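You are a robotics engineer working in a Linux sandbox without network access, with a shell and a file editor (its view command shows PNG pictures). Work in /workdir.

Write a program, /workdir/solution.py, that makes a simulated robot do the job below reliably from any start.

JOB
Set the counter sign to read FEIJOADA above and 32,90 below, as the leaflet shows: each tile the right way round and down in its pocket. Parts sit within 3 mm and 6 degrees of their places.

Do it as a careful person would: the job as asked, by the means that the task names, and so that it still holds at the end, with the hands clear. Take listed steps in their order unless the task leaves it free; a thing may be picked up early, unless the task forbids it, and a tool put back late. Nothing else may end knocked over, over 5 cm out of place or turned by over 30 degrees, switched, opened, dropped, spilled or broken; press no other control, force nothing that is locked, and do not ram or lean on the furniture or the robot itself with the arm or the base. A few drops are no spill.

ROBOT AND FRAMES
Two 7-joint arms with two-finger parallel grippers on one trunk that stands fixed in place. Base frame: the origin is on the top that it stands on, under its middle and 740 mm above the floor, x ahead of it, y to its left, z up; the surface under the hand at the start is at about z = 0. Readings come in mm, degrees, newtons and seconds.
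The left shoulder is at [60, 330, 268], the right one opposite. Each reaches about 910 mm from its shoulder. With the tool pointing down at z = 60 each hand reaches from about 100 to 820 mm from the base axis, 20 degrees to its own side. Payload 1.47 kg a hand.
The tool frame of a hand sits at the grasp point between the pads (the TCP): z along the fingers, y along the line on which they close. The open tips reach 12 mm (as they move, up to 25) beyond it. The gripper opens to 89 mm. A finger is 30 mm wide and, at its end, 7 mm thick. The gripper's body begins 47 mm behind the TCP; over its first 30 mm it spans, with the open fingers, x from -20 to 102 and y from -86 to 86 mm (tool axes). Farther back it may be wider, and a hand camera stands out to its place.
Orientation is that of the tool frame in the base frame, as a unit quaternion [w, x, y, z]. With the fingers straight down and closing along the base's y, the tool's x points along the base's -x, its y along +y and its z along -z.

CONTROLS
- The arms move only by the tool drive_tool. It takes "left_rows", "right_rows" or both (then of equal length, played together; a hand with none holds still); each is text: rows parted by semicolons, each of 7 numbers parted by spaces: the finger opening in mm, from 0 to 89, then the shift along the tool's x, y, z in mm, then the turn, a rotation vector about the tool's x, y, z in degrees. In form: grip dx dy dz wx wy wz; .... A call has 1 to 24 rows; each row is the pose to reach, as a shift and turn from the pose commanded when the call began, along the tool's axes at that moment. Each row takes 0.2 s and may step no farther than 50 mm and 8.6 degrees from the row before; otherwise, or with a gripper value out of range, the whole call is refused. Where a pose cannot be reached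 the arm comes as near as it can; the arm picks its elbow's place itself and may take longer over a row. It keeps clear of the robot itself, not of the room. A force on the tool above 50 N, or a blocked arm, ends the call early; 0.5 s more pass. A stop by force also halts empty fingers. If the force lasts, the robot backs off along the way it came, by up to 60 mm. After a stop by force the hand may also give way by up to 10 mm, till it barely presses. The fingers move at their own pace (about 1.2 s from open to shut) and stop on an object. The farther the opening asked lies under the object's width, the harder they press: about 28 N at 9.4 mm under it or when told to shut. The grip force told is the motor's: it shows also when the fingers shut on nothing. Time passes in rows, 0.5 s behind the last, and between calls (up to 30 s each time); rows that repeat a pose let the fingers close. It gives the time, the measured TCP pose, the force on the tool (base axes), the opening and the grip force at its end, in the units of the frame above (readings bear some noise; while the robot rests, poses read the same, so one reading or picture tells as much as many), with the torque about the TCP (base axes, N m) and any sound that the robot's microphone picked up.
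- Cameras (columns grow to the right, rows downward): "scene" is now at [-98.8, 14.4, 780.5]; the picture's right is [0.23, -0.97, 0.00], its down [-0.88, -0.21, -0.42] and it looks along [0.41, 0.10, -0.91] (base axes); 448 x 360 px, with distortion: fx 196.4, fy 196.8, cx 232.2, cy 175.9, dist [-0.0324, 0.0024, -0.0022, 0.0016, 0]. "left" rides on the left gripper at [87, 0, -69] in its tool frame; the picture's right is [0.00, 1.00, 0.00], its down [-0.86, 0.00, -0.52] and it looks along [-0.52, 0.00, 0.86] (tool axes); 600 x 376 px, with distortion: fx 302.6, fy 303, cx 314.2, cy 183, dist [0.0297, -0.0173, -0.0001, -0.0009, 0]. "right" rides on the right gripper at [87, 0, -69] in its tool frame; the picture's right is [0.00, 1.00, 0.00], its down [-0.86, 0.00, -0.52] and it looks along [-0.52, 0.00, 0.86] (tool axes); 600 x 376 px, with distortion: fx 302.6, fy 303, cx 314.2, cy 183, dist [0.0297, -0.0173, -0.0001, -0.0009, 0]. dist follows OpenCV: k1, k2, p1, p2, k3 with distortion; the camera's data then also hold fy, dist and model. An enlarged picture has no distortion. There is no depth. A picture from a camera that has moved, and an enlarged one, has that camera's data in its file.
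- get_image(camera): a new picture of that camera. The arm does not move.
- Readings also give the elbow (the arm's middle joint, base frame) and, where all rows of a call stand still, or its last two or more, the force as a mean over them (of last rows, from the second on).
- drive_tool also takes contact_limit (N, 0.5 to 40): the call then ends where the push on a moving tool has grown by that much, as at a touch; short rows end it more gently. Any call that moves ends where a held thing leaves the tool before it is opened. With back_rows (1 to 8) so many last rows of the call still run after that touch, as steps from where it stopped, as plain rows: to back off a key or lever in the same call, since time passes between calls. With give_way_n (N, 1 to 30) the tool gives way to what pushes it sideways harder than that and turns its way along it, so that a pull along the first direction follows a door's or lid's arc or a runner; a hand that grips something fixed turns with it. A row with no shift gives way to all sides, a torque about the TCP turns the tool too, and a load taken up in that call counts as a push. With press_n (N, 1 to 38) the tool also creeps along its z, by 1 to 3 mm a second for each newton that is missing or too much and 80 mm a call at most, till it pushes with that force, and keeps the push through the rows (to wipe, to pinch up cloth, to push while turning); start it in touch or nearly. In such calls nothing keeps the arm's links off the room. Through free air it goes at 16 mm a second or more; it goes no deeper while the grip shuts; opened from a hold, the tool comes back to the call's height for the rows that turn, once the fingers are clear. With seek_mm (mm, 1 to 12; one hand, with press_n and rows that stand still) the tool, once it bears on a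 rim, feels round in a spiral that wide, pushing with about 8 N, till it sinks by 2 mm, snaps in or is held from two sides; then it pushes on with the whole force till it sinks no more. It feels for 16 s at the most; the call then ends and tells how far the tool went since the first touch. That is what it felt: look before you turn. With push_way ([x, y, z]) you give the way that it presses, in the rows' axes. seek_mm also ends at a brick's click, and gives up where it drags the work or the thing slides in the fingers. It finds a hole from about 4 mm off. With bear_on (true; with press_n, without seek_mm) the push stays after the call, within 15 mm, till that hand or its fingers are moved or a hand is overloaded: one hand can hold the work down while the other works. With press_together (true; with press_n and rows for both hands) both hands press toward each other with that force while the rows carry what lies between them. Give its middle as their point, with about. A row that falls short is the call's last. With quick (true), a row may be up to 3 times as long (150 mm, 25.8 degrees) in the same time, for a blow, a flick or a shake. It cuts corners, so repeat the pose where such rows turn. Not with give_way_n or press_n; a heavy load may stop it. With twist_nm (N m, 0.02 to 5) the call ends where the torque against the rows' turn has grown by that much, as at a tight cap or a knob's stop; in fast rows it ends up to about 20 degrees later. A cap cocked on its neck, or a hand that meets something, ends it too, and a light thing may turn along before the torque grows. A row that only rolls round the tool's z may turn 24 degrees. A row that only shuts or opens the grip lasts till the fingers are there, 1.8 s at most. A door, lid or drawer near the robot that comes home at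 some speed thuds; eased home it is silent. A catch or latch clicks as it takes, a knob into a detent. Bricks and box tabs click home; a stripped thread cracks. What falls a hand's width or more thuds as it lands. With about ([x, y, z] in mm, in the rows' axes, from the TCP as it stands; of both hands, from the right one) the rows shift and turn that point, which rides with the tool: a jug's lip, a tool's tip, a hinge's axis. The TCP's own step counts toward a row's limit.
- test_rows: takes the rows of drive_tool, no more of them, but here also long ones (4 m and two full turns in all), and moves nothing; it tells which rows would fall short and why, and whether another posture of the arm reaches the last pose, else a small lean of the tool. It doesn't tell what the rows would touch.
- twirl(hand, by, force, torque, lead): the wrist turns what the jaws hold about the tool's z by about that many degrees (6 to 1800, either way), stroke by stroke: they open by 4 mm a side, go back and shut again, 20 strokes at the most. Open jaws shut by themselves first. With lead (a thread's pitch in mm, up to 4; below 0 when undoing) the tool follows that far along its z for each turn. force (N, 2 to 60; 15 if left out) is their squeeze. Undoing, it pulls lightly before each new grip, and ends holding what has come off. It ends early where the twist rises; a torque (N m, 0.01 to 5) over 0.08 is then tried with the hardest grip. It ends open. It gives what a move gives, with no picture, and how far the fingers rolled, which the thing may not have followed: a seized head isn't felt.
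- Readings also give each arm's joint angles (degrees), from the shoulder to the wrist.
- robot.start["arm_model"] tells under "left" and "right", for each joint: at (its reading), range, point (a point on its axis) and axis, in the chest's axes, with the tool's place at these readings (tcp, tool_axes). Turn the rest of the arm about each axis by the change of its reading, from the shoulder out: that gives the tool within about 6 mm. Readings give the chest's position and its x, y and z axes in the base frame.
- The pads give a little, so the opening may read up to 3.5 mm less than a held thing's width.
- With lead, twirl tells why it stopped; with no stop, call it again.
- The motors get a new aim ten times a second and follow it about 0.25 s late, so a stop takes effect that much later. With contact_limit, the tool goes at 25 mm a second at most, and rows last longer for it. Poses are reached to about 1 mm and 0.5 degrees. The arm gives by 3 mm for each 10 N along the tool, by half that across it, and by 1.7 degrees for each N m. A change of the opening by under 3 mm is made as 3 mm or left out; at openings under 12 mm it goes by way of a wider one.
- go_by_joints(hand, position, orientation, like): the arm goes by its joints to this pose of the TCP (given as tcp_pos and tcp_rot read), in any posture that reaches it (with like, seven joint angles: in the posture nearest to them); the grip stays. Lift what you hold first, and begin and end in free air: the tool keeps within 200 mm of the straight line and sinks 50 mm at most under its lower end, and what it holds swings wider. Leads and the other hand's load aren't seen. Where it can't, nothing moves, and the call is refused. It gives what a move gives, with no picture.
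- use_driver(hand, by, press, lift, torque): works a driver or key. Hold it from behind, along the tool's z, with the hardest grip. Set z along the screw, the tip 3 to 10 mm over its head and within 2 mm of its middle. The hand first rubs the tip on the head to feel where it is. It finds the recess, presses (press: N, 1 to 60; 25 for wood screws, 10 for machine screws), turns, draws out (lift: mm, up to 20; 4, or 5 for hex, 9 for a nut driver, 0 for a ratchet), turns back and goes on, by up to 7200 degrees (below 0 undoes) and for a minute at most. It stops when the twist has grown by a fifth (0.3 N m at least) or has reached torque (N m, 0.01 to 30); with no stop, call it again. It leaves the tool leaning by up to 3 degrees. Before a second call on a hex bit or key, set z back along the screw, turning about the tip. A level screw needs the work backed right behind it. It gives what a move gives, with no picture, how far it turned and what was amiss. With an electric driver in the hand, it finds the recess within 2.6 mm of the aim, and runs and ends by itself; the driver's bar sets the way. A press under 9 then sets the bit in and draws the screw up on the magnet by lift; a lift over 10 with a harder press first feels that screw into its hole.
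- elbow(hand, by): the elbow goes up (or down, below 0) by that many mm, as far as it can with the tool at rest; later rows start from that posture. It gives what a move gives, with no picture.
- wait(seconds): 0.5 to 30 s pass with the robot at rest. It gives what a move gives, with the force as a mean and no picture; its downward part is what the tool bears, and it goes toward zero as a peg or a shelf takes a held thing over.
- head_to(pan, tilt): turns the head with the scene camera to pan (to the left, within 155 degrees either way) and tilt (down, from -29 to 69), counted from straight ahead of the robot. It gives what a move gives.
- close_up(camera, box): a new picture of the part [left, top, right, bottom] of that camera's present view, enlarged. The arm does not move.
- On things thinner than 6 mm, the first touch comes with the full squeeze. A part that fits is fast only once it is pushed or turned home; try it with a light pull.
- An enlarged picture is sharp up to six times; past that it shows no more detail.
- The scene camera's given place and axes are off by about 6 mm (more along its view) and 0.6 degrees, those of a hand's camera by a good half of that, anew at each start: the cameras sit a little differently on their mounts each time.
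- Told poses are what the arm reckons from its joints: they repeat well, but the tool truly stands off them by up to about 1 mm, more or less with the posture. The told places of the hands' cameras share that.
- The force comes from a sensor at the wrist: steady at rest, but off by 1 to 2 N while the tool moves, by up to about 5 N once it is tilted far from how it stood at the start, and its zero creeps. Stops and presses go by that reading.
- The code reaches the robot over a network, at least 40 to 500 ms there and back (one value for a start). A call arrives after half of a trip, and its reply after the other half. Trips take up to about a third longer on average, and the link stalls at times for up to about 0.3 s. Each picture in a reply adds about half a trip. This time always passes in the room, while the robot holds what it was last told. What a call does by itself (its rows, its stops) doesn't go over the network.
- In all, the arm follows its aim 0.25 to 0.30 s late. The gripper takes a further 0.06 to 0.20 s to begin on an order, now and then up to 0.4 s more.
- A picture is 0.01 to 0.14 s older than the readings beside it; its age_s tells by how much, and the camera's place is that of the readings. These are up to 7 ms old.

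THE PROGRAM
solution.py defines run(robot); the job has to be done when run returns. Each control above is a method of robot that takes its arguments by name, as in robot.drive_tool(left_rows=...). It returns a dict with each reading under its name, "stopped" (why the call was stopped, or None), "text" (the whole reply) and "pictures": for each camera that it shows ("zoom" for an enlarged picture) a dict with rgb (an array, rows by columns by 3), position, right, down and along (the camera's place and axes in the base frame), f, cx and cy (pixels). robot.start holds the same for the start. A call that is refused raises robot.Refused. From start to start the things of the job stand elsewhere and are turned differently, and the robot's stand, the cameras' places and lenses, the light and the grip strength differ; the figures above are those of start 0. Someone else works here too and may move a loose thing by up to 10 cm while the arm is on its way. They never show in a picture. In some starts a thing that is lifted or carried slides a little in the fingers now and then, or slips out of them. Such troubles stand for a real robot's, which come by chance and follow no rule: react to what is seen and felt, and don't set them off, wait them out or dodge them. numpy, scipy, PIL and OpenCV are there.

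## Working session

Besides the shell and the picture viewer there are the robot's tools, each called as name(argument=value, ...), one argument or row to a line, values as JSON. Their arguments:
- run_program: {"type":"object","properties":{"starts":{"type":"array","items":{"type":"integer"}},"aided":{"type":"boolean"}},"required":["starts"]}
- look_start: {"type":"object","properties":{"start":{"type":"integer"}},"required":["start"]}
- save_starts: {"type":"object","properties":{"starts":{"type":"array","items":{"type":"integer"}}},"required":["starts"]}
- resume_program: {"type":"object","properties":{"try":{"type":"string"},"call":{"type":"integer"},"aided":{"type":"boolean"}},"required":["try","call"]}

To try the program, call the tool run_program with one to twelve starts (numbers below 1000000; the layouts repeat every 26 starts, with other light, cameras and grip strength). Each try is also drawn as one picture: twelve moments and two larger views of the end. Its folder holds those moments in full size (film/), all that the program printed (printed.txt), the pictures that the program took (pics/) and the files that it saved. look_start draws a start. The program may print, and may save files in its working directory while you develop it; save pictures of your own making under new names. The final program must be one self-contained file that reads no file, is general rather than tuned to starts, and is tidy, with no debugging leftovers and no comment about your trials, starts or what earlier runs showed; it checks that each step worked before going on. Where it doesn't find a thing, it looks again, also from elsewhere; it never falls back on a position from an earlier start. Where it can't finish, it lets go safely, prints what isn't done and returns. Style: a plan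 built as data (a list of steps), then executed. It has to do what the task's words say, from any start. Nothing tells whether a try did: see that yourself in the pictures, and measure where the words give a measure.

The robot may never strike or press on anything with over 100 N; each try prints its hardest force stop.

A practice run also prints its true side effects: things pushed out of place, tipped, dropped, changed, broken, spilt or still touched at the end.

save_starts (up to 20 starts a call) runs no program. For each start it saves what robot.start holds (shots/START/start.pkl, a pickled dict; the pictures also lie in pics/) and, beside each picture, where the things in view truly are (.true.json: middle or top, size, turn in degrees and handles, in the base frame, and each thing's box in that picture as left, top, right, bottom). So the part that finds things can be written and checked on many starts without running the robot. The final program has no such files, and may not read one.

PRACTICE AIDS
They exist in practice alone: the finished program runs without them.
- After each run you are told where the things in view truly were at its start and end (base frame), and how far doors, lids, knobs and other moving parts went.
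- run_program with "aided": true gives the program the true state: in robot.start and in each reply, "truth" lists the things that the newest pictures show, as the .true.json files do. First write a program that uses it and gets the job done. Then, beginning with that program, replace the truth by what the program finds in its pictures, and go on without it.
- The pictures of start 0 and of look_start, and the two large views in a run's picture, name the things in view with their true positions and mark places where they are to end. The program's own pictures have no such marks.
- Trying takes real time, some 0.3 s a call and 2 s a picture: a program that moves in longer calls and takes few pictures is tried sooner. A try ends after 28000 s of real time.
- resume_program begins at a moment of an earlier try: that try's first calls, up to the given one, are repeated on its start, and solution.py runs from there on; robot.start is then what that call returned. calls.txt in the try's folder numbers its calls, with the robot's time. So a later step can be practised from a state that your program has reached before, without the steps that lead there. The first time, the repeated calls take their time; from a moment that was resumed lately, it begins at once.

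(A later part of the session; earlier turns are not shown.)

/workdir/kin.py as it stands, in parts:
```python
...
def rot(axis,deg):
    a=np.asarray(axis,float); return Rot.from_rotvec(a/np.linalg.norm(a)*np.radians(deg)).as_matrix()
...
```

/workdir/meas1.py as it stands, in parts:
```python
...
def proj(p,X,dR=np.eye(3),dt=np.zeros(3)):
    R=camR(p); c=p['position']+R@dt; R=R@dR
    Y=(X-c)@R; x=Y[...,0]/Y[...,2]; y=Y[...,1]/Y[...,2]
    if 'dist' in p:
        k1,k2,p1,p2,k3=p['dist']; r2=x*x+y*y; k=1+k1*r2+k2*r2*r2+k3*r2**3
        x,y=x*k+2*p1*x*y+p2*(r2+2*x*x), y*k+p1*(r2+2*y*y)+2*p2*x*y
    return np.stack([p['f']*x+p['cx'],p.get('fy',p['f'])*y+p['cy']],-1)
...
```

run_program(
  starts=[14,15,16,17,18,19,20,21,22,23,24,25],
  aided=true,
)

```text
start 14: the program ran to its end; ended at 23 s after 18 calls; force stops 0; side effects: none; picture: runs/010_start14/film.png
truly, at the start (base frame, mm): letter f tile middle [367.0, -129.0, 9.0], turned 141.0 degrees; letter e tile middle [98.0, -16.0, 9.0], turned 105.0 degrees; letter i tile middle [402.0, 599.0, 9.0], turned -108.0 degrees; letter j tile middle [324.0, 520.0, 9.0], turned 177.0 degrees; letter o tile middle [308.0, -28.0, 9.0], turned 52.0 degrees; letter d tile middle [453.0, -255.0, 9.0], turned 127.0 degrees; letter a tile middle [346.0, -231.0, 9.0], turned -125.0 degrees; figure two tile middle [377.0, 11.0, 9.0], turned -79.0 degrees; figure nine tile middle [224.0, -97.0, 9.0], turned 100.0 degrees; figure zero tile middle [233.0, 731.0, 9.0], turned 146.0 degrees; counter sign middle [306.0, 250.0, 36.0], turned -90.0 degrees; sign leaflet middle [571.0, 157.0, 133.0], turned -102.0 degrees; letter r tile middle [420.0, 500.0, 9.0], turned -93.0 degrees; figure five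 tile middle [335.0, 580.0, 9.0], turned -83.0 degrees
truly, at the end (base frame, mm): letter f tile middle [367.0, -129.0, 9.0], turned 141.0 degrees; letter e tile middle [98.0, -16.0, 9.0], turned 105.0 degrees; letter i tile middle [402.0, 599.0, 9.0], turned -108.0 degrees; letter j tile middle [324.0, 520.0, 9.0], turned 177.0 degrees; letter o tile middle [308.0, -28.0, 9.0], turned 52.0 degrees; letter a tile middle [140.0, 542.0, 9.0], turned 15.0 degrees; letter d tile middle [453.0, -255.0, 9.0], turned 127.0 degrees; letter a tile middle [346.0, -231.0, 9.0], turned -125.0 degrees; figure three tile middle [151.0, 461.0, 9.0], turned -4.0 degrees; figure two tile middle [377.0, 11.0, 9.0], turned -79.0 degrees; figure nine tile middle [224.0, -97.0, 9.0], turned 100.0 degrees; figure zero tile middle [233.0, 731.0, 9.0], turned 146.0 degrees

start 15: the program ran to its end; ended at 23 s after 18 calls; force stops 0; side effects: none; picture: runs/010_start15/film.png
truly, at the start (base frame, mm): letter f tile middle [536.0, -282.0, 9.0], turned 94.0 degrees; letter e tile middle [182.0, -177.0, 9.0], turned -57.0 degrees; letter i tile middle [488.0, 465.0, 9.0], turned -122.0 degrees; letter j tile middle [347.0, 309.0, 9.0], turned -121.0 degrees; letter o tile middle [482.0, -145.0, 9.0], turned -106.0 degrees; letter d tile middle [298.0, -341.0, 9.0], turned -2.0 degrees; letter a tile middle [226.0, -337.0, 9.0], turned -49.0 degrees; figure three tile middle [164.0, 196.0, 9.0], turned 121.0 degrees; figure two tile middle [298.0, -172.0, 9.0], turned -15.0 degrees; figure nine tile middle [130.0, -257.0, 9.0], turned 7.0 degrees; figure zero tile middle [355.0, 488.0, 9.0], turned -84.0 degrees; sign leaflet middle [577.0, 166.0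, 133.0], turned -89.0 degrees; counter sign middle [306.0, 50.0, 36.0], turned -90.0 degrees; letter r tile middle [420.0, 300.0, 9.0], turned -93.0 degrees; figure five tile middle [335.0, 380.0, 9.0], turned -83.0 degrees
truly, at the end (base frame, mm): letter f tile middle [536.0, -282.0, 9.0], turned 94.0 degrees; letter e tile middle [182.0, -177.0, 9.0], turned -57.0 degrees; letter i tile middle [488.0, 465.0, 9.0], turned -122.0 degrees; letter j tile middle [347.0, 309.0, 9.0], turned -121.0 degrees; letter o tile middle [482.0, -145.0, 9.0], turned -106.0 degrees; letter a tile middle [144.0, 390.0, 9.0], turned -120.0 degrees; letter d tile middle [298.0, -341.0, 9.0], turned -2.0 degrees; letter a tile middle [226.0, -337.0, 9.0], turned -49.0 degrees; figure three tile middle [164.0, 196.0, 9.0], turned 121.0 degrees; figure two tile middle [298.0, -172.0, 9.0], turned -15.0 degrees; figure nine tile middle [130.0, -257.0, 9.0], turned 7.0 degrees; figure zero tile middle [355.0, 488.0, 9.0], turned -84.0 degrees

start 16: the program ran to its end; ended at 23 s after 18 calls; force stops 0; side effects: none; picture: runs/010_start16/film.png
truly, at the start (base frame, mm): letter f tile middle [408.0, -266.0, 9.0], turned -8.0 degrees; letter e tile middle [295.0, -188.0, 9.0], turned 58.0 degrees; letter i tile middle [418.0, 368.0, 9.0], turned 106.0 degrees; letter j tile middle [321.0, 309.0, 9.0], turned 97.0 degrees; letter o tile middle [441.0, -99.0, 9.0], turned -34.0 degrees; letter a tile middle [261.0, 352.0, 9.0], turned -180.0 degrees; letter d tile middle [458.0, -333.0, 9.0], turned -115.0 degrees; letter a tile middle [279.0, -425.0, 9.0], turned 137.0 degrees; figure three tile middle [157.0, 223.0, 9.0], turned 118.0 degrees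; figure two tile middle [257.0, -314.0, 9.0], turned 79.0 degrees; figure nine tile middle [163.0, -224.0, 9.0], turned -106.0 degrees; figure zero tile middle [391.0, 500.0, 9.0], turned -92.0 degrees; sign leaflet middle [597.0, 38.0, 133.0], turned -95.0 degrees; counter sign middle [306.0, 50.0, 36.0], turned -90.0 degrees; letter r tile middle [420.0, 300.0, 9.0], turned -93.0 degrees
truly, at the end (base frame, mm): letter f tile middle [408.0, -266.0, 9.0], turned -8.0 degrees; letter e tile middle [295.0, -188.0, 9.0], turned 58.0 degrees; letter i tile middle [418.0, 368.0, 9.0], turned 106.0 degrees; letter j tile middle [321.0, 309.0, 9.0], turned 97.0 degrees; letter o tile middle [441.0, -99.0, 9.0], turned -34.0 degrees; letter a tile middle [261.0, 352.0, 9.0], turned -180.0 degrees; letter d tile middle [458.0, -333.0, 9.0], turned -115.0 degrees; letter a tile middle [279.0, -425.0, 9.0], turned 137.0 degrees; figure three tile middle [157.0, 223.0, 9.0], turned 118.0 degrees; figure two tile middle [257.0, -314.0, 9.0], turned 79.0 degrees; figure nine tile middle [163.0, -224.0, 9.0], turned -106.0 degrees; figure zero tile middle [391.0, 500.0, 9.0], turned -92.0 degrees

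start 17: the program ran to its end; ended at 29 s after 18 calls; force stops 0; side effects: none; picture: runs/010_start17/film.png
truly, at the start (base frame, mm): letter f tile middle [428.0, -170.0, 9.0], turned 129.0 degrees; letter e tile middle [299.0, -88.0, 9.0], turned -105.0 degrees; letter i tile middle [556.0, 506.0, 9.0], turned -134.0 degrees; letter j tile middle [294.0, 375.0, 9.0], turned 71.0 degrees; letter o tile middle [467.0, -71.0, 9.0], turned -2.0 degrees; letter a tile middle [248.0, 447.0, 9.0], turned -88.0 degrees; letter d tile middle [412.0, -314.0, 9.0], turned 61.0 degrees; letter a tile middle [177.0, -307.0, 9.0], turned 165.0 degrees; figure three tile middle [162.0, 401.0, 9.0], turned -77.0 degrees; figure two tile middle [237.0, -189.0, 9.0], turned 39.0 degrees; figure nine tile middle [171.0, -222.0, 9.0], turned -148.0 degrees; figure zero tile middle [301.0, 641.0, 9.0], turned -58.0 degrees; sign leaflet middle [590.0, 187.0, 133.0], turned -92.0 degrees; counter sign middle [306.0, 150.0, 36.0], turned -90.0 degrees; letter r tile middle [420.0, 400.0, 9.0], turned -93.0 degrees; figure five tile middle [335.0, 480.0, 9.0], turned -83.0 degrees
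truly, at the end (base frame, mm): letter f tile middle [428.0, -170.0, 9.0], turned 129.0 degrees; letter e tile middle [299.0, -88.0, 9.0], turned -105.0 degrees; letter i tile middle [556.0, 506.0, 9.0], turned -134.0 degrees; letter j tile middle [294.0, 375.0, 9.0], turned 71.0 degrees; letter o tile middle [467.0, -71.0, 9.0], turned -2.0 degrees; letter a tile middle [248.0, 447.0, 9.0], turned -88.0 degrees; letter d tile middle [412.0, -314.0, 9.0], turned 61.0 degrees; letter a tile middle [177.0, -307.0, 9.0], turned 165.0 degrees; figure three tile middle [162.0, 401.0, 9.0], turned -77.0 degrees; figure two tile middle [237.0, -189.0, 9.0], turned 39.0 degrees; figure nine tile middle [171.0, -222.0, 9.0], turned -148.0 degrees; figure zero tile middle [301.0, 641.0, 9.0], turned -58.0 degrees

start 18: the program ran to its end; ended at 29 s after 18 calls; force stops 0; side effects: none; picture: runs/010_start18/film.png
truly, at the start (base frame, mm): letter f tile middle [359.0, -130.0, 9.0], turned 142.0 degrees; letter e tile middle [100.0, -134.0, 9.0], turned -61.0 degrees; letter i tile middle [367.0, 461.0, 9.0], turned 43.0 degrees; letter j tile middle [266.0, 393.0, 9.0], turned -131.0 degrees; letter o tile middle [214.0, -98.0, 9.0], turned 159.0 degrees; letter d tile middle [339.0, -306.0, 9.0], turned -37.0 degrees; letter a tile middle [218.0, -335.0, 9.0], turned -87.0 degrees; figure three tile middle [187.0, 392.0, 9.0], turned -116.0 degrees; figure two tile middle [267.0, -239.0, 9.0], turned -138.0 degrees; figure nine tile middle [182.0, -270.0, 9.0], turned 155.0 degrees; figure zero tile middle [294.0, 577.0, 9.0], turned -15.0 degrees; sign leaflet middle [551.0, 87.0, 133.0], turned -78.0 degrees; counter sign middle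 [256.0, 150.0, 36.0], turned -90.0 degrees; letter r tile middle [370.0, 400.0, 9.0], turned -93.0 degrees
truly, at the end (base frame, mm): letter f tile middle [359.0, -130.0, 9.0], turned 142.0 degrees; letter e tile middle [100.0, -134.0, 9.0], turned -61.0 degrees; letter i tile middle [367.0, 461.0, 9.0], turned 43.0 degrees; letter j tile middle [266.0, 393.0, 9.0], turned -131.0 degrees; letter o tile middle [214.0, -98.0, 9.0], turned 159.0 degrees; letter a tile middle [44.0, 464.0, 9.0], turned -111.0 degrees; letter d tile middle [339.0, -306.0, 9.0], turned -37.0 degrees; letter a tile middle [218.0, -335.0, 9.0], turned -87.0 degrees; figure three tile middle [187.0, 392.0, 9.0], turned -116.0 degrees; figure two tile middle [267.0, -239.0, 9.0], turned -138.0 degrees; figure nine tile middle [182.0, -270.0, 9.0], turned 155.0 degrees; figure zero tile middle [294.0, 577.0, 9.0], turned -15.0 degrees

start 19: the program ran to its end; ended at 30 s after 18 calls; force stops 0; side effects: none; picture: runs/010_start19/film.png
truly, at the start (base frame, mm): letter f tile middle [449.0, -230.0, 9.0], turned 153.0 degrees; letter e tile middle [148.0, -2.0, 9.0], turned 1.0 degrees; letter i tile middle [494.0, 528.0, 9.0], turned 5.0 degrees; letter j tile middle [337.0, 401.0, 9.0], turned -168.0 degrees; letter o tile middle [426.0, -77.0, 9.0], turned 75.0 degrees; letter d tile middle [315.0, -284.0, 9.0], turned -129.0 degrees; letter a tile middle [111.0, -205.0, 9.0], turned 86.0 degrees; figure three tile middle [169.0, 381.0, 9.0], turned -108.0 degrees; figure two tile middle [316.0, -78.0, 9.0], turned 5.0 degrees; figure nine tile middle [168.0, -73.0, 9.0], turned 172.0 degrees; figure zero tile middle [501.0, 616.0, 9.0], turned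 102.0 degrees; sign leaflet middle [585.0, 202.0, 133.0], turned -91.0 degrees; counter sign middle [306.0, 150.0, 36.0], turned -90.0 degrees; letter r tile middle [420.0, 400.0, 9.0], turned -93.0 degrees; figure five tile middle [335.0, 480.0, 9.0], turned -83.0 degrees
truly, at the end (base frame, mm): letter f tile middle [449.0, -230.0, 9.0], turned 153.0 degrees; letter e tile middle [148.0, -2.0, 9.0], turned 1.0 degrees; letter i tile middle [494.0, 528.0, 9.0], turned 5.0 degrees; letter j tile middle [337.0, 401.0, 9.0], turned -168.0 degrees; letter o tile middle [426.0, -77.0, 9.0], turned 75.0 degrees; letter a tile middle [195.0, 478.0, 9.0], turned -57.0 degrees; letter d tile middle [315.0, -284.0, 9.0], turned -129.0 degrees; letter a tile middle [111.0, -205.0, 9.0], turned 86.0 degrees; figure three tile middle [169.0, 381.0, 9.0], turned -108.0 degrees; figure two tile middle [316.0, -78.0, 9.0], turned 5.0 degrees; figure nine tile middle [168.0, -73.0, 9.0], turned 172.0 degrees; figure zero tile middle [501.0, 616.0, 9.0], turned 102.0 degrees

start 20: the program ran to its end; ended at 27 s after 18 calls; force stops 0; side effects: none; picture: runs/010_start20/film.png
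truly, at the start (base frame, mm): letter f tile middle [486.0, 6.0, 9.0], turned -32.0 degrees; letter e tile middle [11.0, 233.0, 9.0], turned -32.0 degrees; letter i tile middle [454.0, 673.0, 9.0], turned -102.0 degrees; letter j tile middle [284.0, 525.0, 9.0], turned -101.0 degrees; letter o tile middle [230.0, 35.0, 9.0], turned -171.0 degrees; letter a tile middle [135.0, 613.0, 9.0], turned -156.0 degrees; letter d tile middle [352.0, -85.0, 9.0], turned -13.0 degrees; letter a tile middle [219.0, -87.0, 9.0], turned 26.0 degrees; figure two tile middle [166.0, 9.0, 9.0], turned 34.0 degrees; figure nine tile middle [31.0, 88.0, 9.0], turned -45.0 degrees; figure zero tile middle [375.0, 632.0, 9.0], turned -64.0 degrees; sign leaflet middle [526.0, 281.0, 133.0], turned -105.0 degrees; counter sign middle [256.0, 300.0, 36.0], turned -90.0 degrees; letter r tile middle [370.0, 550.0, 9.0], turned -93.0 degrees; figure five tile middle [285.0, 630.0, 9.0], turned -83.0 degrees
truly, at the end (base frame, mm): letter f tile middle [486.0, 6.0, 9.0], turned -32.0 degrees; letter e tile middle [11.0, 233.0, 9.0], turned -32.0 degrees; letter i tile middle [454.0, 673.0, 9.0], turned -102.0 degrees; letter j tile middle [284.0, 525.0, 9.0], turned -101.0 degrees; letter o tile middle [230.0, 35.0, 9.0], turned -171.0 degrees; letter a tile middle [135.0, 613.0, 9.0], turned -156.0 degrees; letter d tile middle [352.0, -85.0, 9.0], turned -13.0 degrees; letter a tile middle [219.0, -87.0, 9.0], turned 26.0 degrees; figure three tile middle [64.0, 430.0, 9.0], turned -72.0 degrees; figure two tile middle [166.0, 9.0, 9.0], turned 34.0 degrees; figure nine tile middle [31.0, 88.0, 9.0], turned -45.0 degrees; figure zero tile middle [375.0, 632.0, 9.0], turned -64.0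 degrees

start 21: the program ran to its end; ended at 26 s after 18 calls; force stops 0; side effects: none; picture: runs/010_start21/film.png
truly, at the start (base frame, mm): letter f tile middle [436.0, 52.0, 9.0], turned -81.0 degrees; letter e tile middle [170.0, 140.0, 9.0], turned -61.0 degrees; letter i tile middle [406.0, 633.0, 9.0], turned 72.0 degrees; letter j tile middle [301.0, 506.0, 9.0], turned 126.0 degrees; letter o tile middle [267.0, 26.0, 9.0], turned -128.0 degrees; letter d tile middle [371.0, -230.0, 9.0], turned 72.0 degrees; letter a tile middle [277.0, -136.0, 9.0], turned -31.0 degrees; figure two tile middle [382.0, -114.0, 9.0], turned -16.0 degrees; figure nine tile middle [124.0, 40.0, 9.0], turned 99.0 degrees; figure zero tile middle [418.0, 696.0, 9.0], turned -112.0 degrees; counter sign middle [306.0, 250.0, 36.0], turned -90.0 degrees; sign leaflet middle [580.0, 355.0, 133.0], turned -97.0 degrees
truly, at the end (base frame, mm): letter f tile middle [436.0, 52.0, 9.0], turned -81.0 degrees; letter e tile middle [170.0, 140.0, 9.0], turned -61.0 degrees; letter i tile middle [406.0, 633.0, 9.0], turned 72.0 degrees; letter j tile middle [301.0, 506.0, 9.0], turned 126.0 degrees; letter o tile middle [267.0, 26.0, 9.0], turned -128.0 degrees; letter a tile middle [76.0, 494.0, 9.0], turned 26.0 degrees; letter d tile middle [371.0, -230.0, 9.0], turned 72.0 degrees; letter a tile middle [277.0, -136.0, 9.0], turned -31.0 degrees; figure three tile middle [184.0, 482.0, 9.0], turned -52.0 degrees; figure two tile middle [382.0, -114.0, 9.0], turned -16.0 degrees; figure nine tile middle [124.0, 40.0, 9.0], turned 99.0 degrees; figure zero tile middle [418.0, 696.0, 9.0], turned -112.0 degrees

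start 22: the program ran to its end; ended at 25 s after 18 calls; force stops 0; side effects: none; picture: runs/010_start22/film.png
truly, at the start (base frame, mm): letter f tile middle [429.0, -31.0, 9.0], turned 68.0 degrees; letter e tile middle [205.0, -77.0, 9.0], turned -17.0 degrees; letter i tile middle [415.0, 606.0, 9.0], turned -48.0 degrees; letter j tile middle [256.0, 496.0, 9.0], turned 159.0 degrees; letter o tile middle [335.0, -8.0, 9.0], turned -162.0 degrees; letter d tile middle [344.0, -280.0, 9.0], turned -8.0 degrees; letter a tile middle [208.0, -217.0, 9.0], turned -58.0 degrees; figure two tile middle [458.0, -93.0, 9.0], turned 83.0 degrees; figure nine tile middle [285.0, -84.0, 9.0], turned -85.0 degrees; figure zero tile middle [347.0, 712.0, 9.0], turned -165.0 degrees; counter sign middle [306.0, 250.0, 36.0], turned -90.0 degrees; sign leaflet middle [576.0, 237.0, 133.0], turned -91.0 degrees; letter r tile middle [420.0, 500.0, 9.0], turned -93.0 degrees
truly, at the end (base frame, mm): letter f tile middle [429.0, -31.0, 9.0], turned 68.0 degrees; letter e tile middle [205.0, -77.0, 9.0], turned -17.0 degrees; letter i tile middle [415.0, 606.0, 9.0], turned -48.0 degrees; letter j tile middle [256.0, 496.0, 9.0], turned 159.0 degrees; letter o tile middle [335.0, -8.0, 9.0], turned -162.0 degrees; letter a tile middle [140.0, 513.0, 9.0], turned -96.0 degrees; letter d tile middle [344.0, -280.0, 9.0], turned -8.0 degrees; letter a tile middle [208.0, -217.0, 9.0], turned -58.0 degrees; figure three tile middle [107.0, 440.0, 9.0], turned 36.0 degrees; figure two tile middle [458.0, -93.0, 9.0], turned 83.0 degrees; figure nine tile middle [285.0, -84.0, 9.0], turned -85.0 degrees; figure zero tile middle [347.0, 712.0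, 9.0], turned -165.0 degrees

start 23: the program ran to its end; ended at 28 s after 18 calls; force stops 0; side effects: none; picture: runs/010_start23/film.png
truly, at the start (base frame, mm): letter f tile middle [446.0, -209.0, 9.0], turned 174.0 degrees; letter e tile middle [105.0, -51.0, 9.0], turned 106.0 degrees; letter i tile middle [612.0, 426.0, 9.0], turned 65.0 degrees; letter j tile middle [308.0, 344.0, 9.0], turned -83.0 degrees; letter o tile middle [449.0, -123.0, 9.0], turned -150.0 degrees; letter a tile middle [195.0, 435.0, 9.0], turned 155.0 degrees; letter d tile middle [283.0, -384.0, 9.0], turned 16.0 degrees; letter a tile middle [161.0, -351.0, 9.0], turned 154.0 degrees; figure three tile middle [167.0, 305.0, 9.0], turned -115.0 degrees; figure two tile middle [252.0, -137.0, 9.0], turned -139.0 degrees; figure nine tile middle [355.0, -276.0, 9.0], turned 101.0 degrees; figure zero tile middle [331.0, 526.0, 9.0], turned 67.0 degrees; counter sign middle [306.0, 100.0, 36.0], turned -90.0 degrees; sign leaflet middle [580.0, 152.0, 133.0], turned -92.0 degrees; letter r tile middle [420.0, 350.0, 9.0], turned -93.0 degrees
truly, at the end (base frame, mm): letter f tile middle [446.0, -209.0, 9.0], turned 174.0 degrees; letter e tile middle [105.0, -51.0, 9.0], turned 106.0 degrees; letter i tile middle [612.0, 426.0, 9.0], turned 65.0 degrees; letter j tile middle [308.0, 344.0, 9.0], turned -83.0 degrees; letter o tile middle [449.0, -123.0, 9.0], turned -150.0 degrees; letter a tile middle [195.0, 435.0, 9.0], turned 155.0 degrees; letter d tile middle [283.0, -384.0, 9.0], turned 16.0 degrees; letter a tile middle [161.0, -351.0, 9.0], turned 154.0 degrees; figure three tile middle [167.0, 305.0, 9.0], turned -115.0 degrees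; figure two tile middle [252.0, -137.0, 9.0], turned -139.0 degrees; figure nine tile middle [355.0, -276.0, 9.0], turned 101.0 degrees; figure zero tile middle [331.0, 526.0, 9.0], turned 67.0 degrees

start 24: the program ran to its end; ended at 22 s after 18 calls; force stops 0; side effects: none; picture: runs/010_start24/film.png
truly, at the start (base frame, mm): letter f tile middle [536.0, -215.0, 9.0], turned 50.0 degrees; letter e tile middle [173.0, -93.0, 9.0], turned 47.0 degrees; letter i tile middle [502.0, 422.0, 9.0], turned 74.0 degrees; letter j tile middle [307.0, 331.0, 9.0], turned -109.0 degrees; letter o tile middle [289.0, -141.0, 9.0], turned -113.0 degrees; letter a tile middle [180.0, 418.0, 9.0], turned -120.0 degrees; letter d tile middle [425.0, -286.0, 9.0], turned 171.0 degrees; letter a tile middle [155.0, -277.0, 9.0], turned 121.0 degrees; figure three tile middle [159.0, 335.0, 9.0], turned 118.0 degrees; figure two tile middle [395.0, -222.0, 9.0], turned 15.0 degrees; figure nine tile middle [302.0, -247.0, 9.0], turned 66.0 degrees; figure zero tile middle [542.0, 506.0, 9.0], turned 122.0 degrees; counter sign middle [306.0, 100.0, 36.0], turned -90.0 degrees; sign leaflet middle [586.0, 70.0, 133.0], turned -76.0 degrees; letter r tile middle [420.0, 350.0, 9.0], turned -93.0 degrees
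truly, at the end (base frame, mm): letter f tile middle [536.0, -215.0, 9.0], turned 50.0 degrees; letter e tile middle [173.0, -93.0, 9.0], turned 47.0 degrees; letter i tile middle [502.0, 422.0, 9.0], turned 74.0 degrees; letter j tile middle [307.0, 331.0, 9.0], turned -109.0 degrees; letter o tile middle [289.0, -141.0, 9.0], turned -113.0 degrees; letter a tile middle [180.0, 418.0, 9.0], turned -120.0 degrees; letter d tile middle [425.0, -286.0, 9.0], turned 171.0 degrees; letter a tile middle [155.0, -277.0, 9.0], turned 121.0 degrees; figure three tile middle [159.0, 335.0, 9.0], turned 118.0 degrees; figure two tile middle [395.0, -222.0, 9.0], turned 15.0 degrees; figure nine tile middle [302.0, -247.0, 9.0], turned 66.0 degrees; figure zero tile middle [542.0, 506.0, 9.0], turned 122.0 degrees

start 25: the program ran to its end; ended at 21 s after 18 calls; force stops 0; side effects: none; picture: runs/010_start25/film.png
truly, at the start (base frame, mm): letter f tile middle [392.0, -183.0, 9.0], turned -5.0 degrees; letter e tile middle [209.0, -51.0, 9.0], turned 162.0 degrees; letter i tile middle [384.0, 579.0, 9.0], turned 156.0 degrees; letter j tile middle [305.0, 437.0, 9.0], turned -12.0 degrees; letter o tile middle [343.0, -75.0, 9.0], turned -133.0 degrees; letter d tile middle [208.0, -223.0, 9.0], turned 161.0 degrees; letter a tile middle [21.0, -194.0, 9.0], turned -79.0 degrees; figure two tile middle [297.0, -179.0, 9.0], turned -6.0 degrees; figure nine tile middle [116.0, -175.0, 9.0], turned -49.0 degrees; figure zero tile middle [248.0, 470.0, 9.0], turned -6.0 degrees; sign leaflet middle [565.0, 308.0, 133.0], turned -83.0 degrees; counter sign middle [256.0, 200.0, 36.0], turned -90.0 degrees; letter r tile middle [370.0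, 450.0, 9.0], turned -93.0 degrees
truly, at the end (base frame, mm): letter f tile middle [392.0, -183.0, 9.0], turned -5.0 degrees; letter e tile middle [209.0, -51.0, 9.0], turned 162.0 degrees; letter i tile middle [384.0, 579.0, 9.0], turned 156.0 degrees; letter j tile middle [305.0, 437.0, 9.0], turned -12.0 degrees; letter o tile middle [343.0, -75.0, 9.0], turned -133.0 degrees; letter a tile middle [97.0, 561.0, 9.0], turned 42.0 degrees; letter d tile middle [208.0, -223.0, 9.0], turned 161.0 degrees; letter a tile middle [21.0, -194.0, 9.0], turned -79.0 degrees; figure three tile middle [158.0, 488.0, 9.0], turned 177.0 degrees; figure two tile middle [297.0, -179.0, 9.0], turned -6.0 degrees; figure nine tile middle [116.0, -175.0, 9.0], turned -49.0 degrees; figure zero tile middle [248.0, 470.0, 9.0], turned -6.0 degrees
```

```bash
cd /workdir; cat > mkdata.py <<'EOF'
import pickle,glob,json,numpy as np
L={}
for s in range(26):
    d=glob.glob(f'runs/00[89]_start{s}')+glob.glob(f'runs/010_start{s}')
    S=pickle.load(open(d[0]+'/shots.pkl','rb'))
    things=[]
    for T in [p['truth'] for p in S]+[json.load(open(f'shots/{s}/pics/000_scene.true.json'))['things']]:
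        for t in T:
            if not any(u['name']==t['name'] and np.linalg.norm(np.subtract(u['centre'],t['centre']))<15 for u in things): things.append(t)
    N={'three':'3','two':'2','nine':'9','zero':'0','five':'5'}
    tiles=[(N.get(t['name'].split()[1],t['name'].split()[1].upper()),t['centre'][0],t['centre'][1],t['yaw']) for t in things if 'tile' in t['name']]
    g=lambda n:[(t['centre'][0],t['centre'][1],t['yaw']) for t in things if t['name']==n][0]
    L[s]=dict(dir=d[0],tiles=tiles,sign=g('counter sign'),leaflet=g('sign leaflet'))
    hard=[(t[0],int(t[1]),int(t[2]),int(t[3]),int(np.hypot(t[1]-60,abs(t[2])-330))) for t in tiles if np.hypot(t[1]-60,abs(t[2])-330)<112 or np.hypot(t[1]-30,t[2])<110]
    print(s,len(tiles),hard)
pickle.dump(L,open('layouts.pkl','wb'))
EOF
python3 mkdata.py
```

```text
0 15 [('A', 168, -317, -77, 108), ('9', 101, -251, -82, 89), ('A', 68, 422, -41, 92)]
1 15 [('3', 52, 441, -176, 111), ('9', 113, 49, -29, 285)]
2 15 [('A', 105, -244, -60, 97)]
3 15 []
4 15 []
5 15 [('E', -2, 104, -129, 234), ('3', 103, 425, -8, 104)]
6 15 [('A', 44, 234, 75, 97), ('A', 131, -411, 23, 107)]
7 15 []
8 15 [('A', 77, -243, -26, 88)]
9 15 [('3', 109, 2, -41, 331)]
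10 15 []
11 15 []
12 15 [('3', 62, 245, 1, 85)]
13 15 []
14 15 [('E', 98, -16, 105, 316)]
15 15 [('9', 130, -257, 7, 101), ('A', 144, 390, -120, 103)]
16 15 []
17 15 []
18 15 []
19 15 []
20 15 [('E', 11, 233, -32, 108), ('9', 31, 88, -45, 243), ('3', 64, 430, -72, 100)]
21 15 [('9', 124, 40, 99, 296)]
22 15 []
23 15 [('E', 105, -51, 106, 282), ('A', 161, -351, 154, 103), ('3', 167, 305, -115, 109)]
24 15 [('A', 155, -277, 121, 108), ('3', 159, 335, 118, 99)]
25 15 []
```

```bash
cd /workdir; cat > glyphs.py <<'EOF'
from meas1 import *
L=pickle.load(open('layouts.pkl','rb'))
src=[(p,0) for p in S if p['tag'].startswith('tilew') and p['tag']!='tilew 9']
src+=[(p,2) for p in pickle.load(open(L[2]['dir']+'/shots.pkl','rb')) if p['tag']=='tilew 9']
out={};ims=[];K=12
for p,s in src:
    n=p['tag'][-1].upper()
    t=min([t for t in L[s]['tiles'] if t[0]==n],key=lambda t:np.hypot(*(np.array(t[1:3])-p['position'][:2])))
    o=np.array([t[1],t[2],18.]); yaw=t[3]; sc=1
    for it in range(3):
        R=rot([0,0,1],yaw)
        u,v=np.meshgrid((np.arange(52*K)-26*K+.5)/K,-(np.arange(60*K)-30*K+.5)/K)
        m=proj(p,o+sc*(u[...,None]*R[:,0]+v[...,None]*R[:,1])).astype(np.float32)
        im=cv2.remap(p['rgb'],m[...,0],m[...,1],cv2.INTER_CUBIC); f=cv2.GaussianBlur(im.astype(np.float32),(0,0),1.5)
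        ch=f[...,2] if n.isalpha() else f[...,1]-f[...,2]
        bg=np.median(ch[np.abs(u)>23]); fg=np.percentile(ch[(np.abs(u)<13)&(np.abs(v)<18)],80)
        cs,_=cv2.findContours((ch>(bg+fg)/2).astype(np.uint8),cv2.RETR_EXTERNAL,cv2.CHAIN_APPROX_NONE)
        (cx,cy),(w,h),a=cv2.minAreaRect(max(cs,key=cv2.contourArea))
        if a>45: a-=90; w,h=h,w
        o=o+sc*(R[:,0]*(cx-26*K+.5)/K-R[:,1]*(cy-30*K+.5)/K); yaw-=a; sc*=((w+1)/32+(h+1)/42)/2/K
    G=f[...,1]; inner=(np.abs(u)<15.2)&(np.abs(v)<19.5)
    lo,hi=np.percentile(G[inner],5),np.percentile(G[inner],85)
    ink=(G<(lo+hi)/2)&inner
    bb=[u[ink].min(),u[ink].max(),v[ink].min(),v[ink].max()]
    cs,_=cv2.findContours(ink.astype(np.uint8),cv2.RETR_CCOMP,cv2.CHAIN_APPROX_NONE)
    polys=[cv2.approxPolyDP(c,.16*K,True)[:,0] for c in cs if cv2.contourArea(c)>K*K]
    out[n]=[np.c_[(q[:,0]-26*K+.5)/K,-(q[:,1]-30*K+.5)/K] for q in polys]
    print(n,round(w/K,1),round(h/K,1),round(sc,3),round(yaw-t[3],1),np.round(bb,1),'c',round((bb[0]+bb[1])/2,2),round((bb[2]+bb[3])/2,2),[len(q) for q in polys])
    cv2.polylines(im,polys,True,(0,255,0),2); ims.append(cv2.resize(im,None,fx=.35,fy=.35,interpolation=cv2.INTER_AREA))
pickle.dump(out,open('glyphs.pkl','wb'))
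cv2.imwrite('view/a.png',np.vstack([np.hstack(ims[:7]),np.hstack(ims[7:])])[:,:,::-1])
EOF
python3 glyphs.py
```

```text
I 32.1 41.7 0.97 0.6 [ -3.1   3.2 -14.5  15.1] c 0.04 0.33 [12]
R 32.1 41.9 0.971 0.4 [-11.7  11.5 -14.5  15. ] c -0.12 0.25 [29, 13]
J 31.9 41.8 0.969 -0.3 [ -9.8  10.  -14.5  14.8] c 0.12 0.12 [29]
5 31.9 41.9 0.971 0.4 [-10.3  10.6 -14.6  14.9] c 0.17 0.12 [52]
0 31.9 41.9 0.972 0.0 [-10.    9.8 -14.9  14.5] c -0.08 -0.17 [29, 21]
P 32.1 41.8 0.971 0.4 [-11.7  11.7 -14.5  15. ] c 0.0 0.25 [20, 14]
3 31.9 41.9 0.969 0.0 [-10.3  10.2 -14.6  14.8] c -0.04 0.08 [67]
F 31.9 41.9 0.988 0.3 [-11.2  10.6 -14.9  14.5] c -0.29 -0.17 [22]
D 31.9 41.9 0.989 0.0 [-11.8  11.5 -14.5  14.9] c -0.12 0.17 [17, 15]
2 31.9 42.0 0.988 0.5 [-10.8  10.  -15.   14.7] c -0.38 -0.12 [47]
O 31.9 42.1 0.99 0.5 [-11.5  11.9 -14.6  14.7] c 0.21 0.04 [29, 22]
E 31.9 41.9 0.991 0.2 [-11.8  11.5 -14.8  14.5] c -0.12 -0.12 [25]
A 31.9 41.9 0.992 0.0 [-11.5  11.5 -14.5  14.8] c -0.04 0.12 [15, 9]
9 31.8 42.0 1.005 0.0 [ -9.9  10.3 -14.5  14.8] c 0.21 0.12 [44, 15]
```

View /workdir/view/a.png

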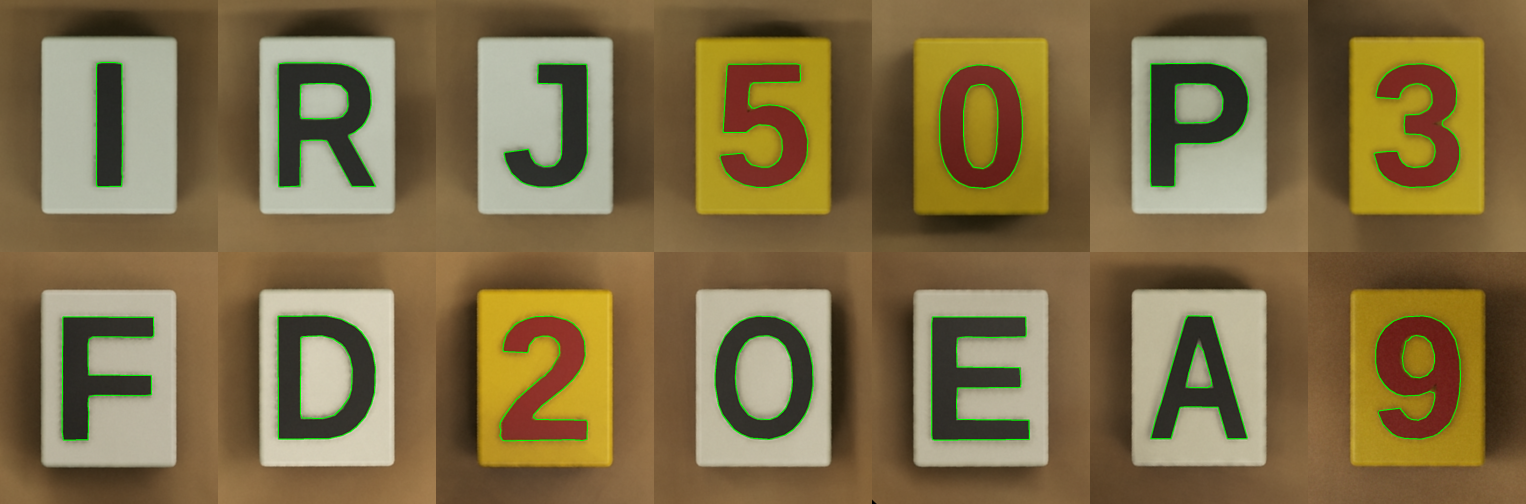

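```bash
cd /workdir; cat >> glyphs.py <<'EOF'
EOF
python3 - <<'EOF'
exec(open('/workdir/glyphs.py').read().replace("    cv2.polylines","""    if n in 'O0I':
        th=np.radians(np.arange(0,360,10)); r=np.arange(1,17,.02); c=np.array([(bb[0]+bb[1])/2,(bb[2]+bb[3])/2])
        U=c[0]+np.cos(th)[:,None]*r; V=c[1]+np.sin(th)[:,None]*r
        pr=map_coordinates(G,[-V*K+30*K-.5,U*K+26*K-.5],order=1)<(lo+hi)/2
        pr&=(np.abs(U)<14.5)
        for nm,e in (('in',r[pr.argmax(1)]),('out',r[::-1][pr[:,::-1].argmax(1)])):
            d=e[:18]-e[18:]; A=np.c_[np.cos(th),np.sin(th)][:18]; print('ASYM',n,nm,np.round(d,2))
    cv2.polylines""").replace("    print(n,round","    0 and print(n,round"))
EOF
```

```text
ASYM I in [0. 0. 0. 0. 0. 0. 0. 0. 0. 0. 0. 0. 0. 0. 0. 0. 0. 0.]
ASYM I out [-0.16 -0.08  0.04 -0.06  0.   -0.08 -0.04 -0.08 -0.2   0.06 -0.16 -0.12
 -0.06 -0.02 -0.02  0.04 -0.02  0.04]
ASYM 0 in [-0.1  -0.06 -0.06  0.    0.    0.14  0.2   0.14 -0.02  0.12  0.42  0.44
  0.4   0.28  0.42  0.3   0.14  0.16]
ASYM 0 out [ 0.02  0.   -0.12 -0.1  -0.1  -0.06  0.02  0.08 -0.1   0.02  0.04  0.22
  0.12  0.16  0.    0.    0.02  0.  ]
ASYM O in [-0.1  -0.06 -0.02  0.14  0.08  0.04  0.14  0.12  0.1   0.04  0.02  0.16
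  0.06  0.08  0.14  0.16  0.02  0.02]
ASYM O out [-0.02  0.    0.04  0.02  0.04  0.1   0.04  0.08  0.06  0.1   0.08  0.1
  0.12  0.2   0.1   0.1   0.12 -0.04]
```

```bash
cd /workdir; mkdir -p src; python3 - <<'EOF'
import pickle,numpy as np,cv2,textwrap
G=pickle.load(open('glyphs.pkl','rb'))
out=[]
for n in 'FEIJOADRP32905':
    allp=np.vstack(G[n]); c=(allp.min(0)+allp.max(0))/2
    rings=[]
    for q in G[n]:
        q=cv2.approxPolyDP(((q-c)*100).astype(np.int32)[:,None],30 if n in 'FEIA' else 20,True)[:,0]
        if n in 'FEI':
            # square the corners of the straight-stroke letters
            q=cv2.approxPolyDP(q[:,None],80,True)[:,0].astype(float)
            full=(G[n][0]-c)*100
            for i in range(len(q)):
                j=(i+1)%len(q); ax=0 if abs(q[i,0]-q[j,0])<abs(q[i,1]-q[j,1]) else 1
                near=full[np.abs(full[:,ax]-(q[i,ax]+q[j,ax])/2)<60][:,ax]
                mid=(q[i]+q[j])/2; s=np.zeros(2); s[ax]=10
                outward=1 if cv2.pointPolygonTest(full.astype(np.float32)[:,None],tuple(map(float,mid+6*s)),False)<0 else -1
                lo,hi=sorted((q[i,1-ax],q[j,1-ax])); m=(np.abs(full[:,ax]-mid[ax])<60)&(full[:,1-ax]>lo-60)&(full[:,1-ax]<hi+60)
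                q[i,ax]=q[j,ax]=np.median(full[m,ax])
        rings.append(' '.join(f'{round(x/10)},{round(y/10)}' for x,y in q))
    s=' | '.join(rings)
    lines=textwrap.wrap(s,86)
    out.append(f'    "{n}": '+'\n         '.join('"'+l+(' ' if i<len(lines)-1 else '')+'"' for i,l in enumerate(lines))+',')
open('src/glyph_block.txt','w').write('\n'.join(out)+'\n')
print('\n'.join(out[:3]+out[5:6]), sum(len(o) for o in out))
EOF
cat > meas4.py <<'EOF'
from meas1 import *
L=pickle.load(open('layouts.pkl','rb'))
# leaflet corners in its own frame, from the scene camera and a hand camera
p=[p for p in pickle.load(open('runs/009_start0/shots.pkl','rb')) if p['tag']=='scene'][0]
x,y,yaw=L[0]['leaflet']; ims=[]
for s in (0,9,12):
  x,y,yaw=L[s]['leaflet']
  for p in [p for p in pickle.load(open(L[s]['dir']+'/shots.pkl','rb')) if p['tag']=='scene' or (p['tag']=='outer' and p['cam']=='left')]:
    R=rot([0,0,1],yaw); o=np.array([x,y,0.]); im=cv2.resize(p['rgb'],None,fx=2,fy=2,interpolation=cv2.INTER_CUBIC)
    for P,c in (([[-210,-96,10],[210,-96,10],[210,54,265],[-210,54,265]],(255,0,0)),([[-210,-96,0],[210,-96,0],[210,96,0],[-210,96,0]],(0,0,255))):
        px=proj(p,o+np.array(P)@R.T)*2+.5; cv2.polylines(im,[px.round().astype(np.int32)],True,c,1)
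    c=proj(p,o+[0,0,100])*2; im=cv2.getRectSubPix(im,(500,360),(float(c[0]),float(min(c[1],570)))); ims.append(im)
cv2.imwrite('view/a.png',np.vstack([np.hstack(ims[0::2]),np.hstack(ims[1::2])])[:,:,::-1])
EOF
python3 meas4.py
```

```text
    "F": "108,146 -107,146 -107,-146 -47,-146 -47,-40 103,-40 103,8 -48,8 -45,82 -45,99 108,99",
    "E": "-115,147 -115,-145 116,-145 116,-98 -55,-98 -55,-22 95,-22 95,27 -55,27 -55,98 107,98 "
         "107,147",
    "I": "-30,145 -30,-147 30,-147 30,145",
    "A": "-27,146 -33,135 -115,-146 -67,-146 -46,-74 -31,-70 45,-71 67,-146 113,-146 29,145 | "
         "-2,77 10,63 29,-5 30,-19 21,-24 -30,-22 -25,8", 3831
```

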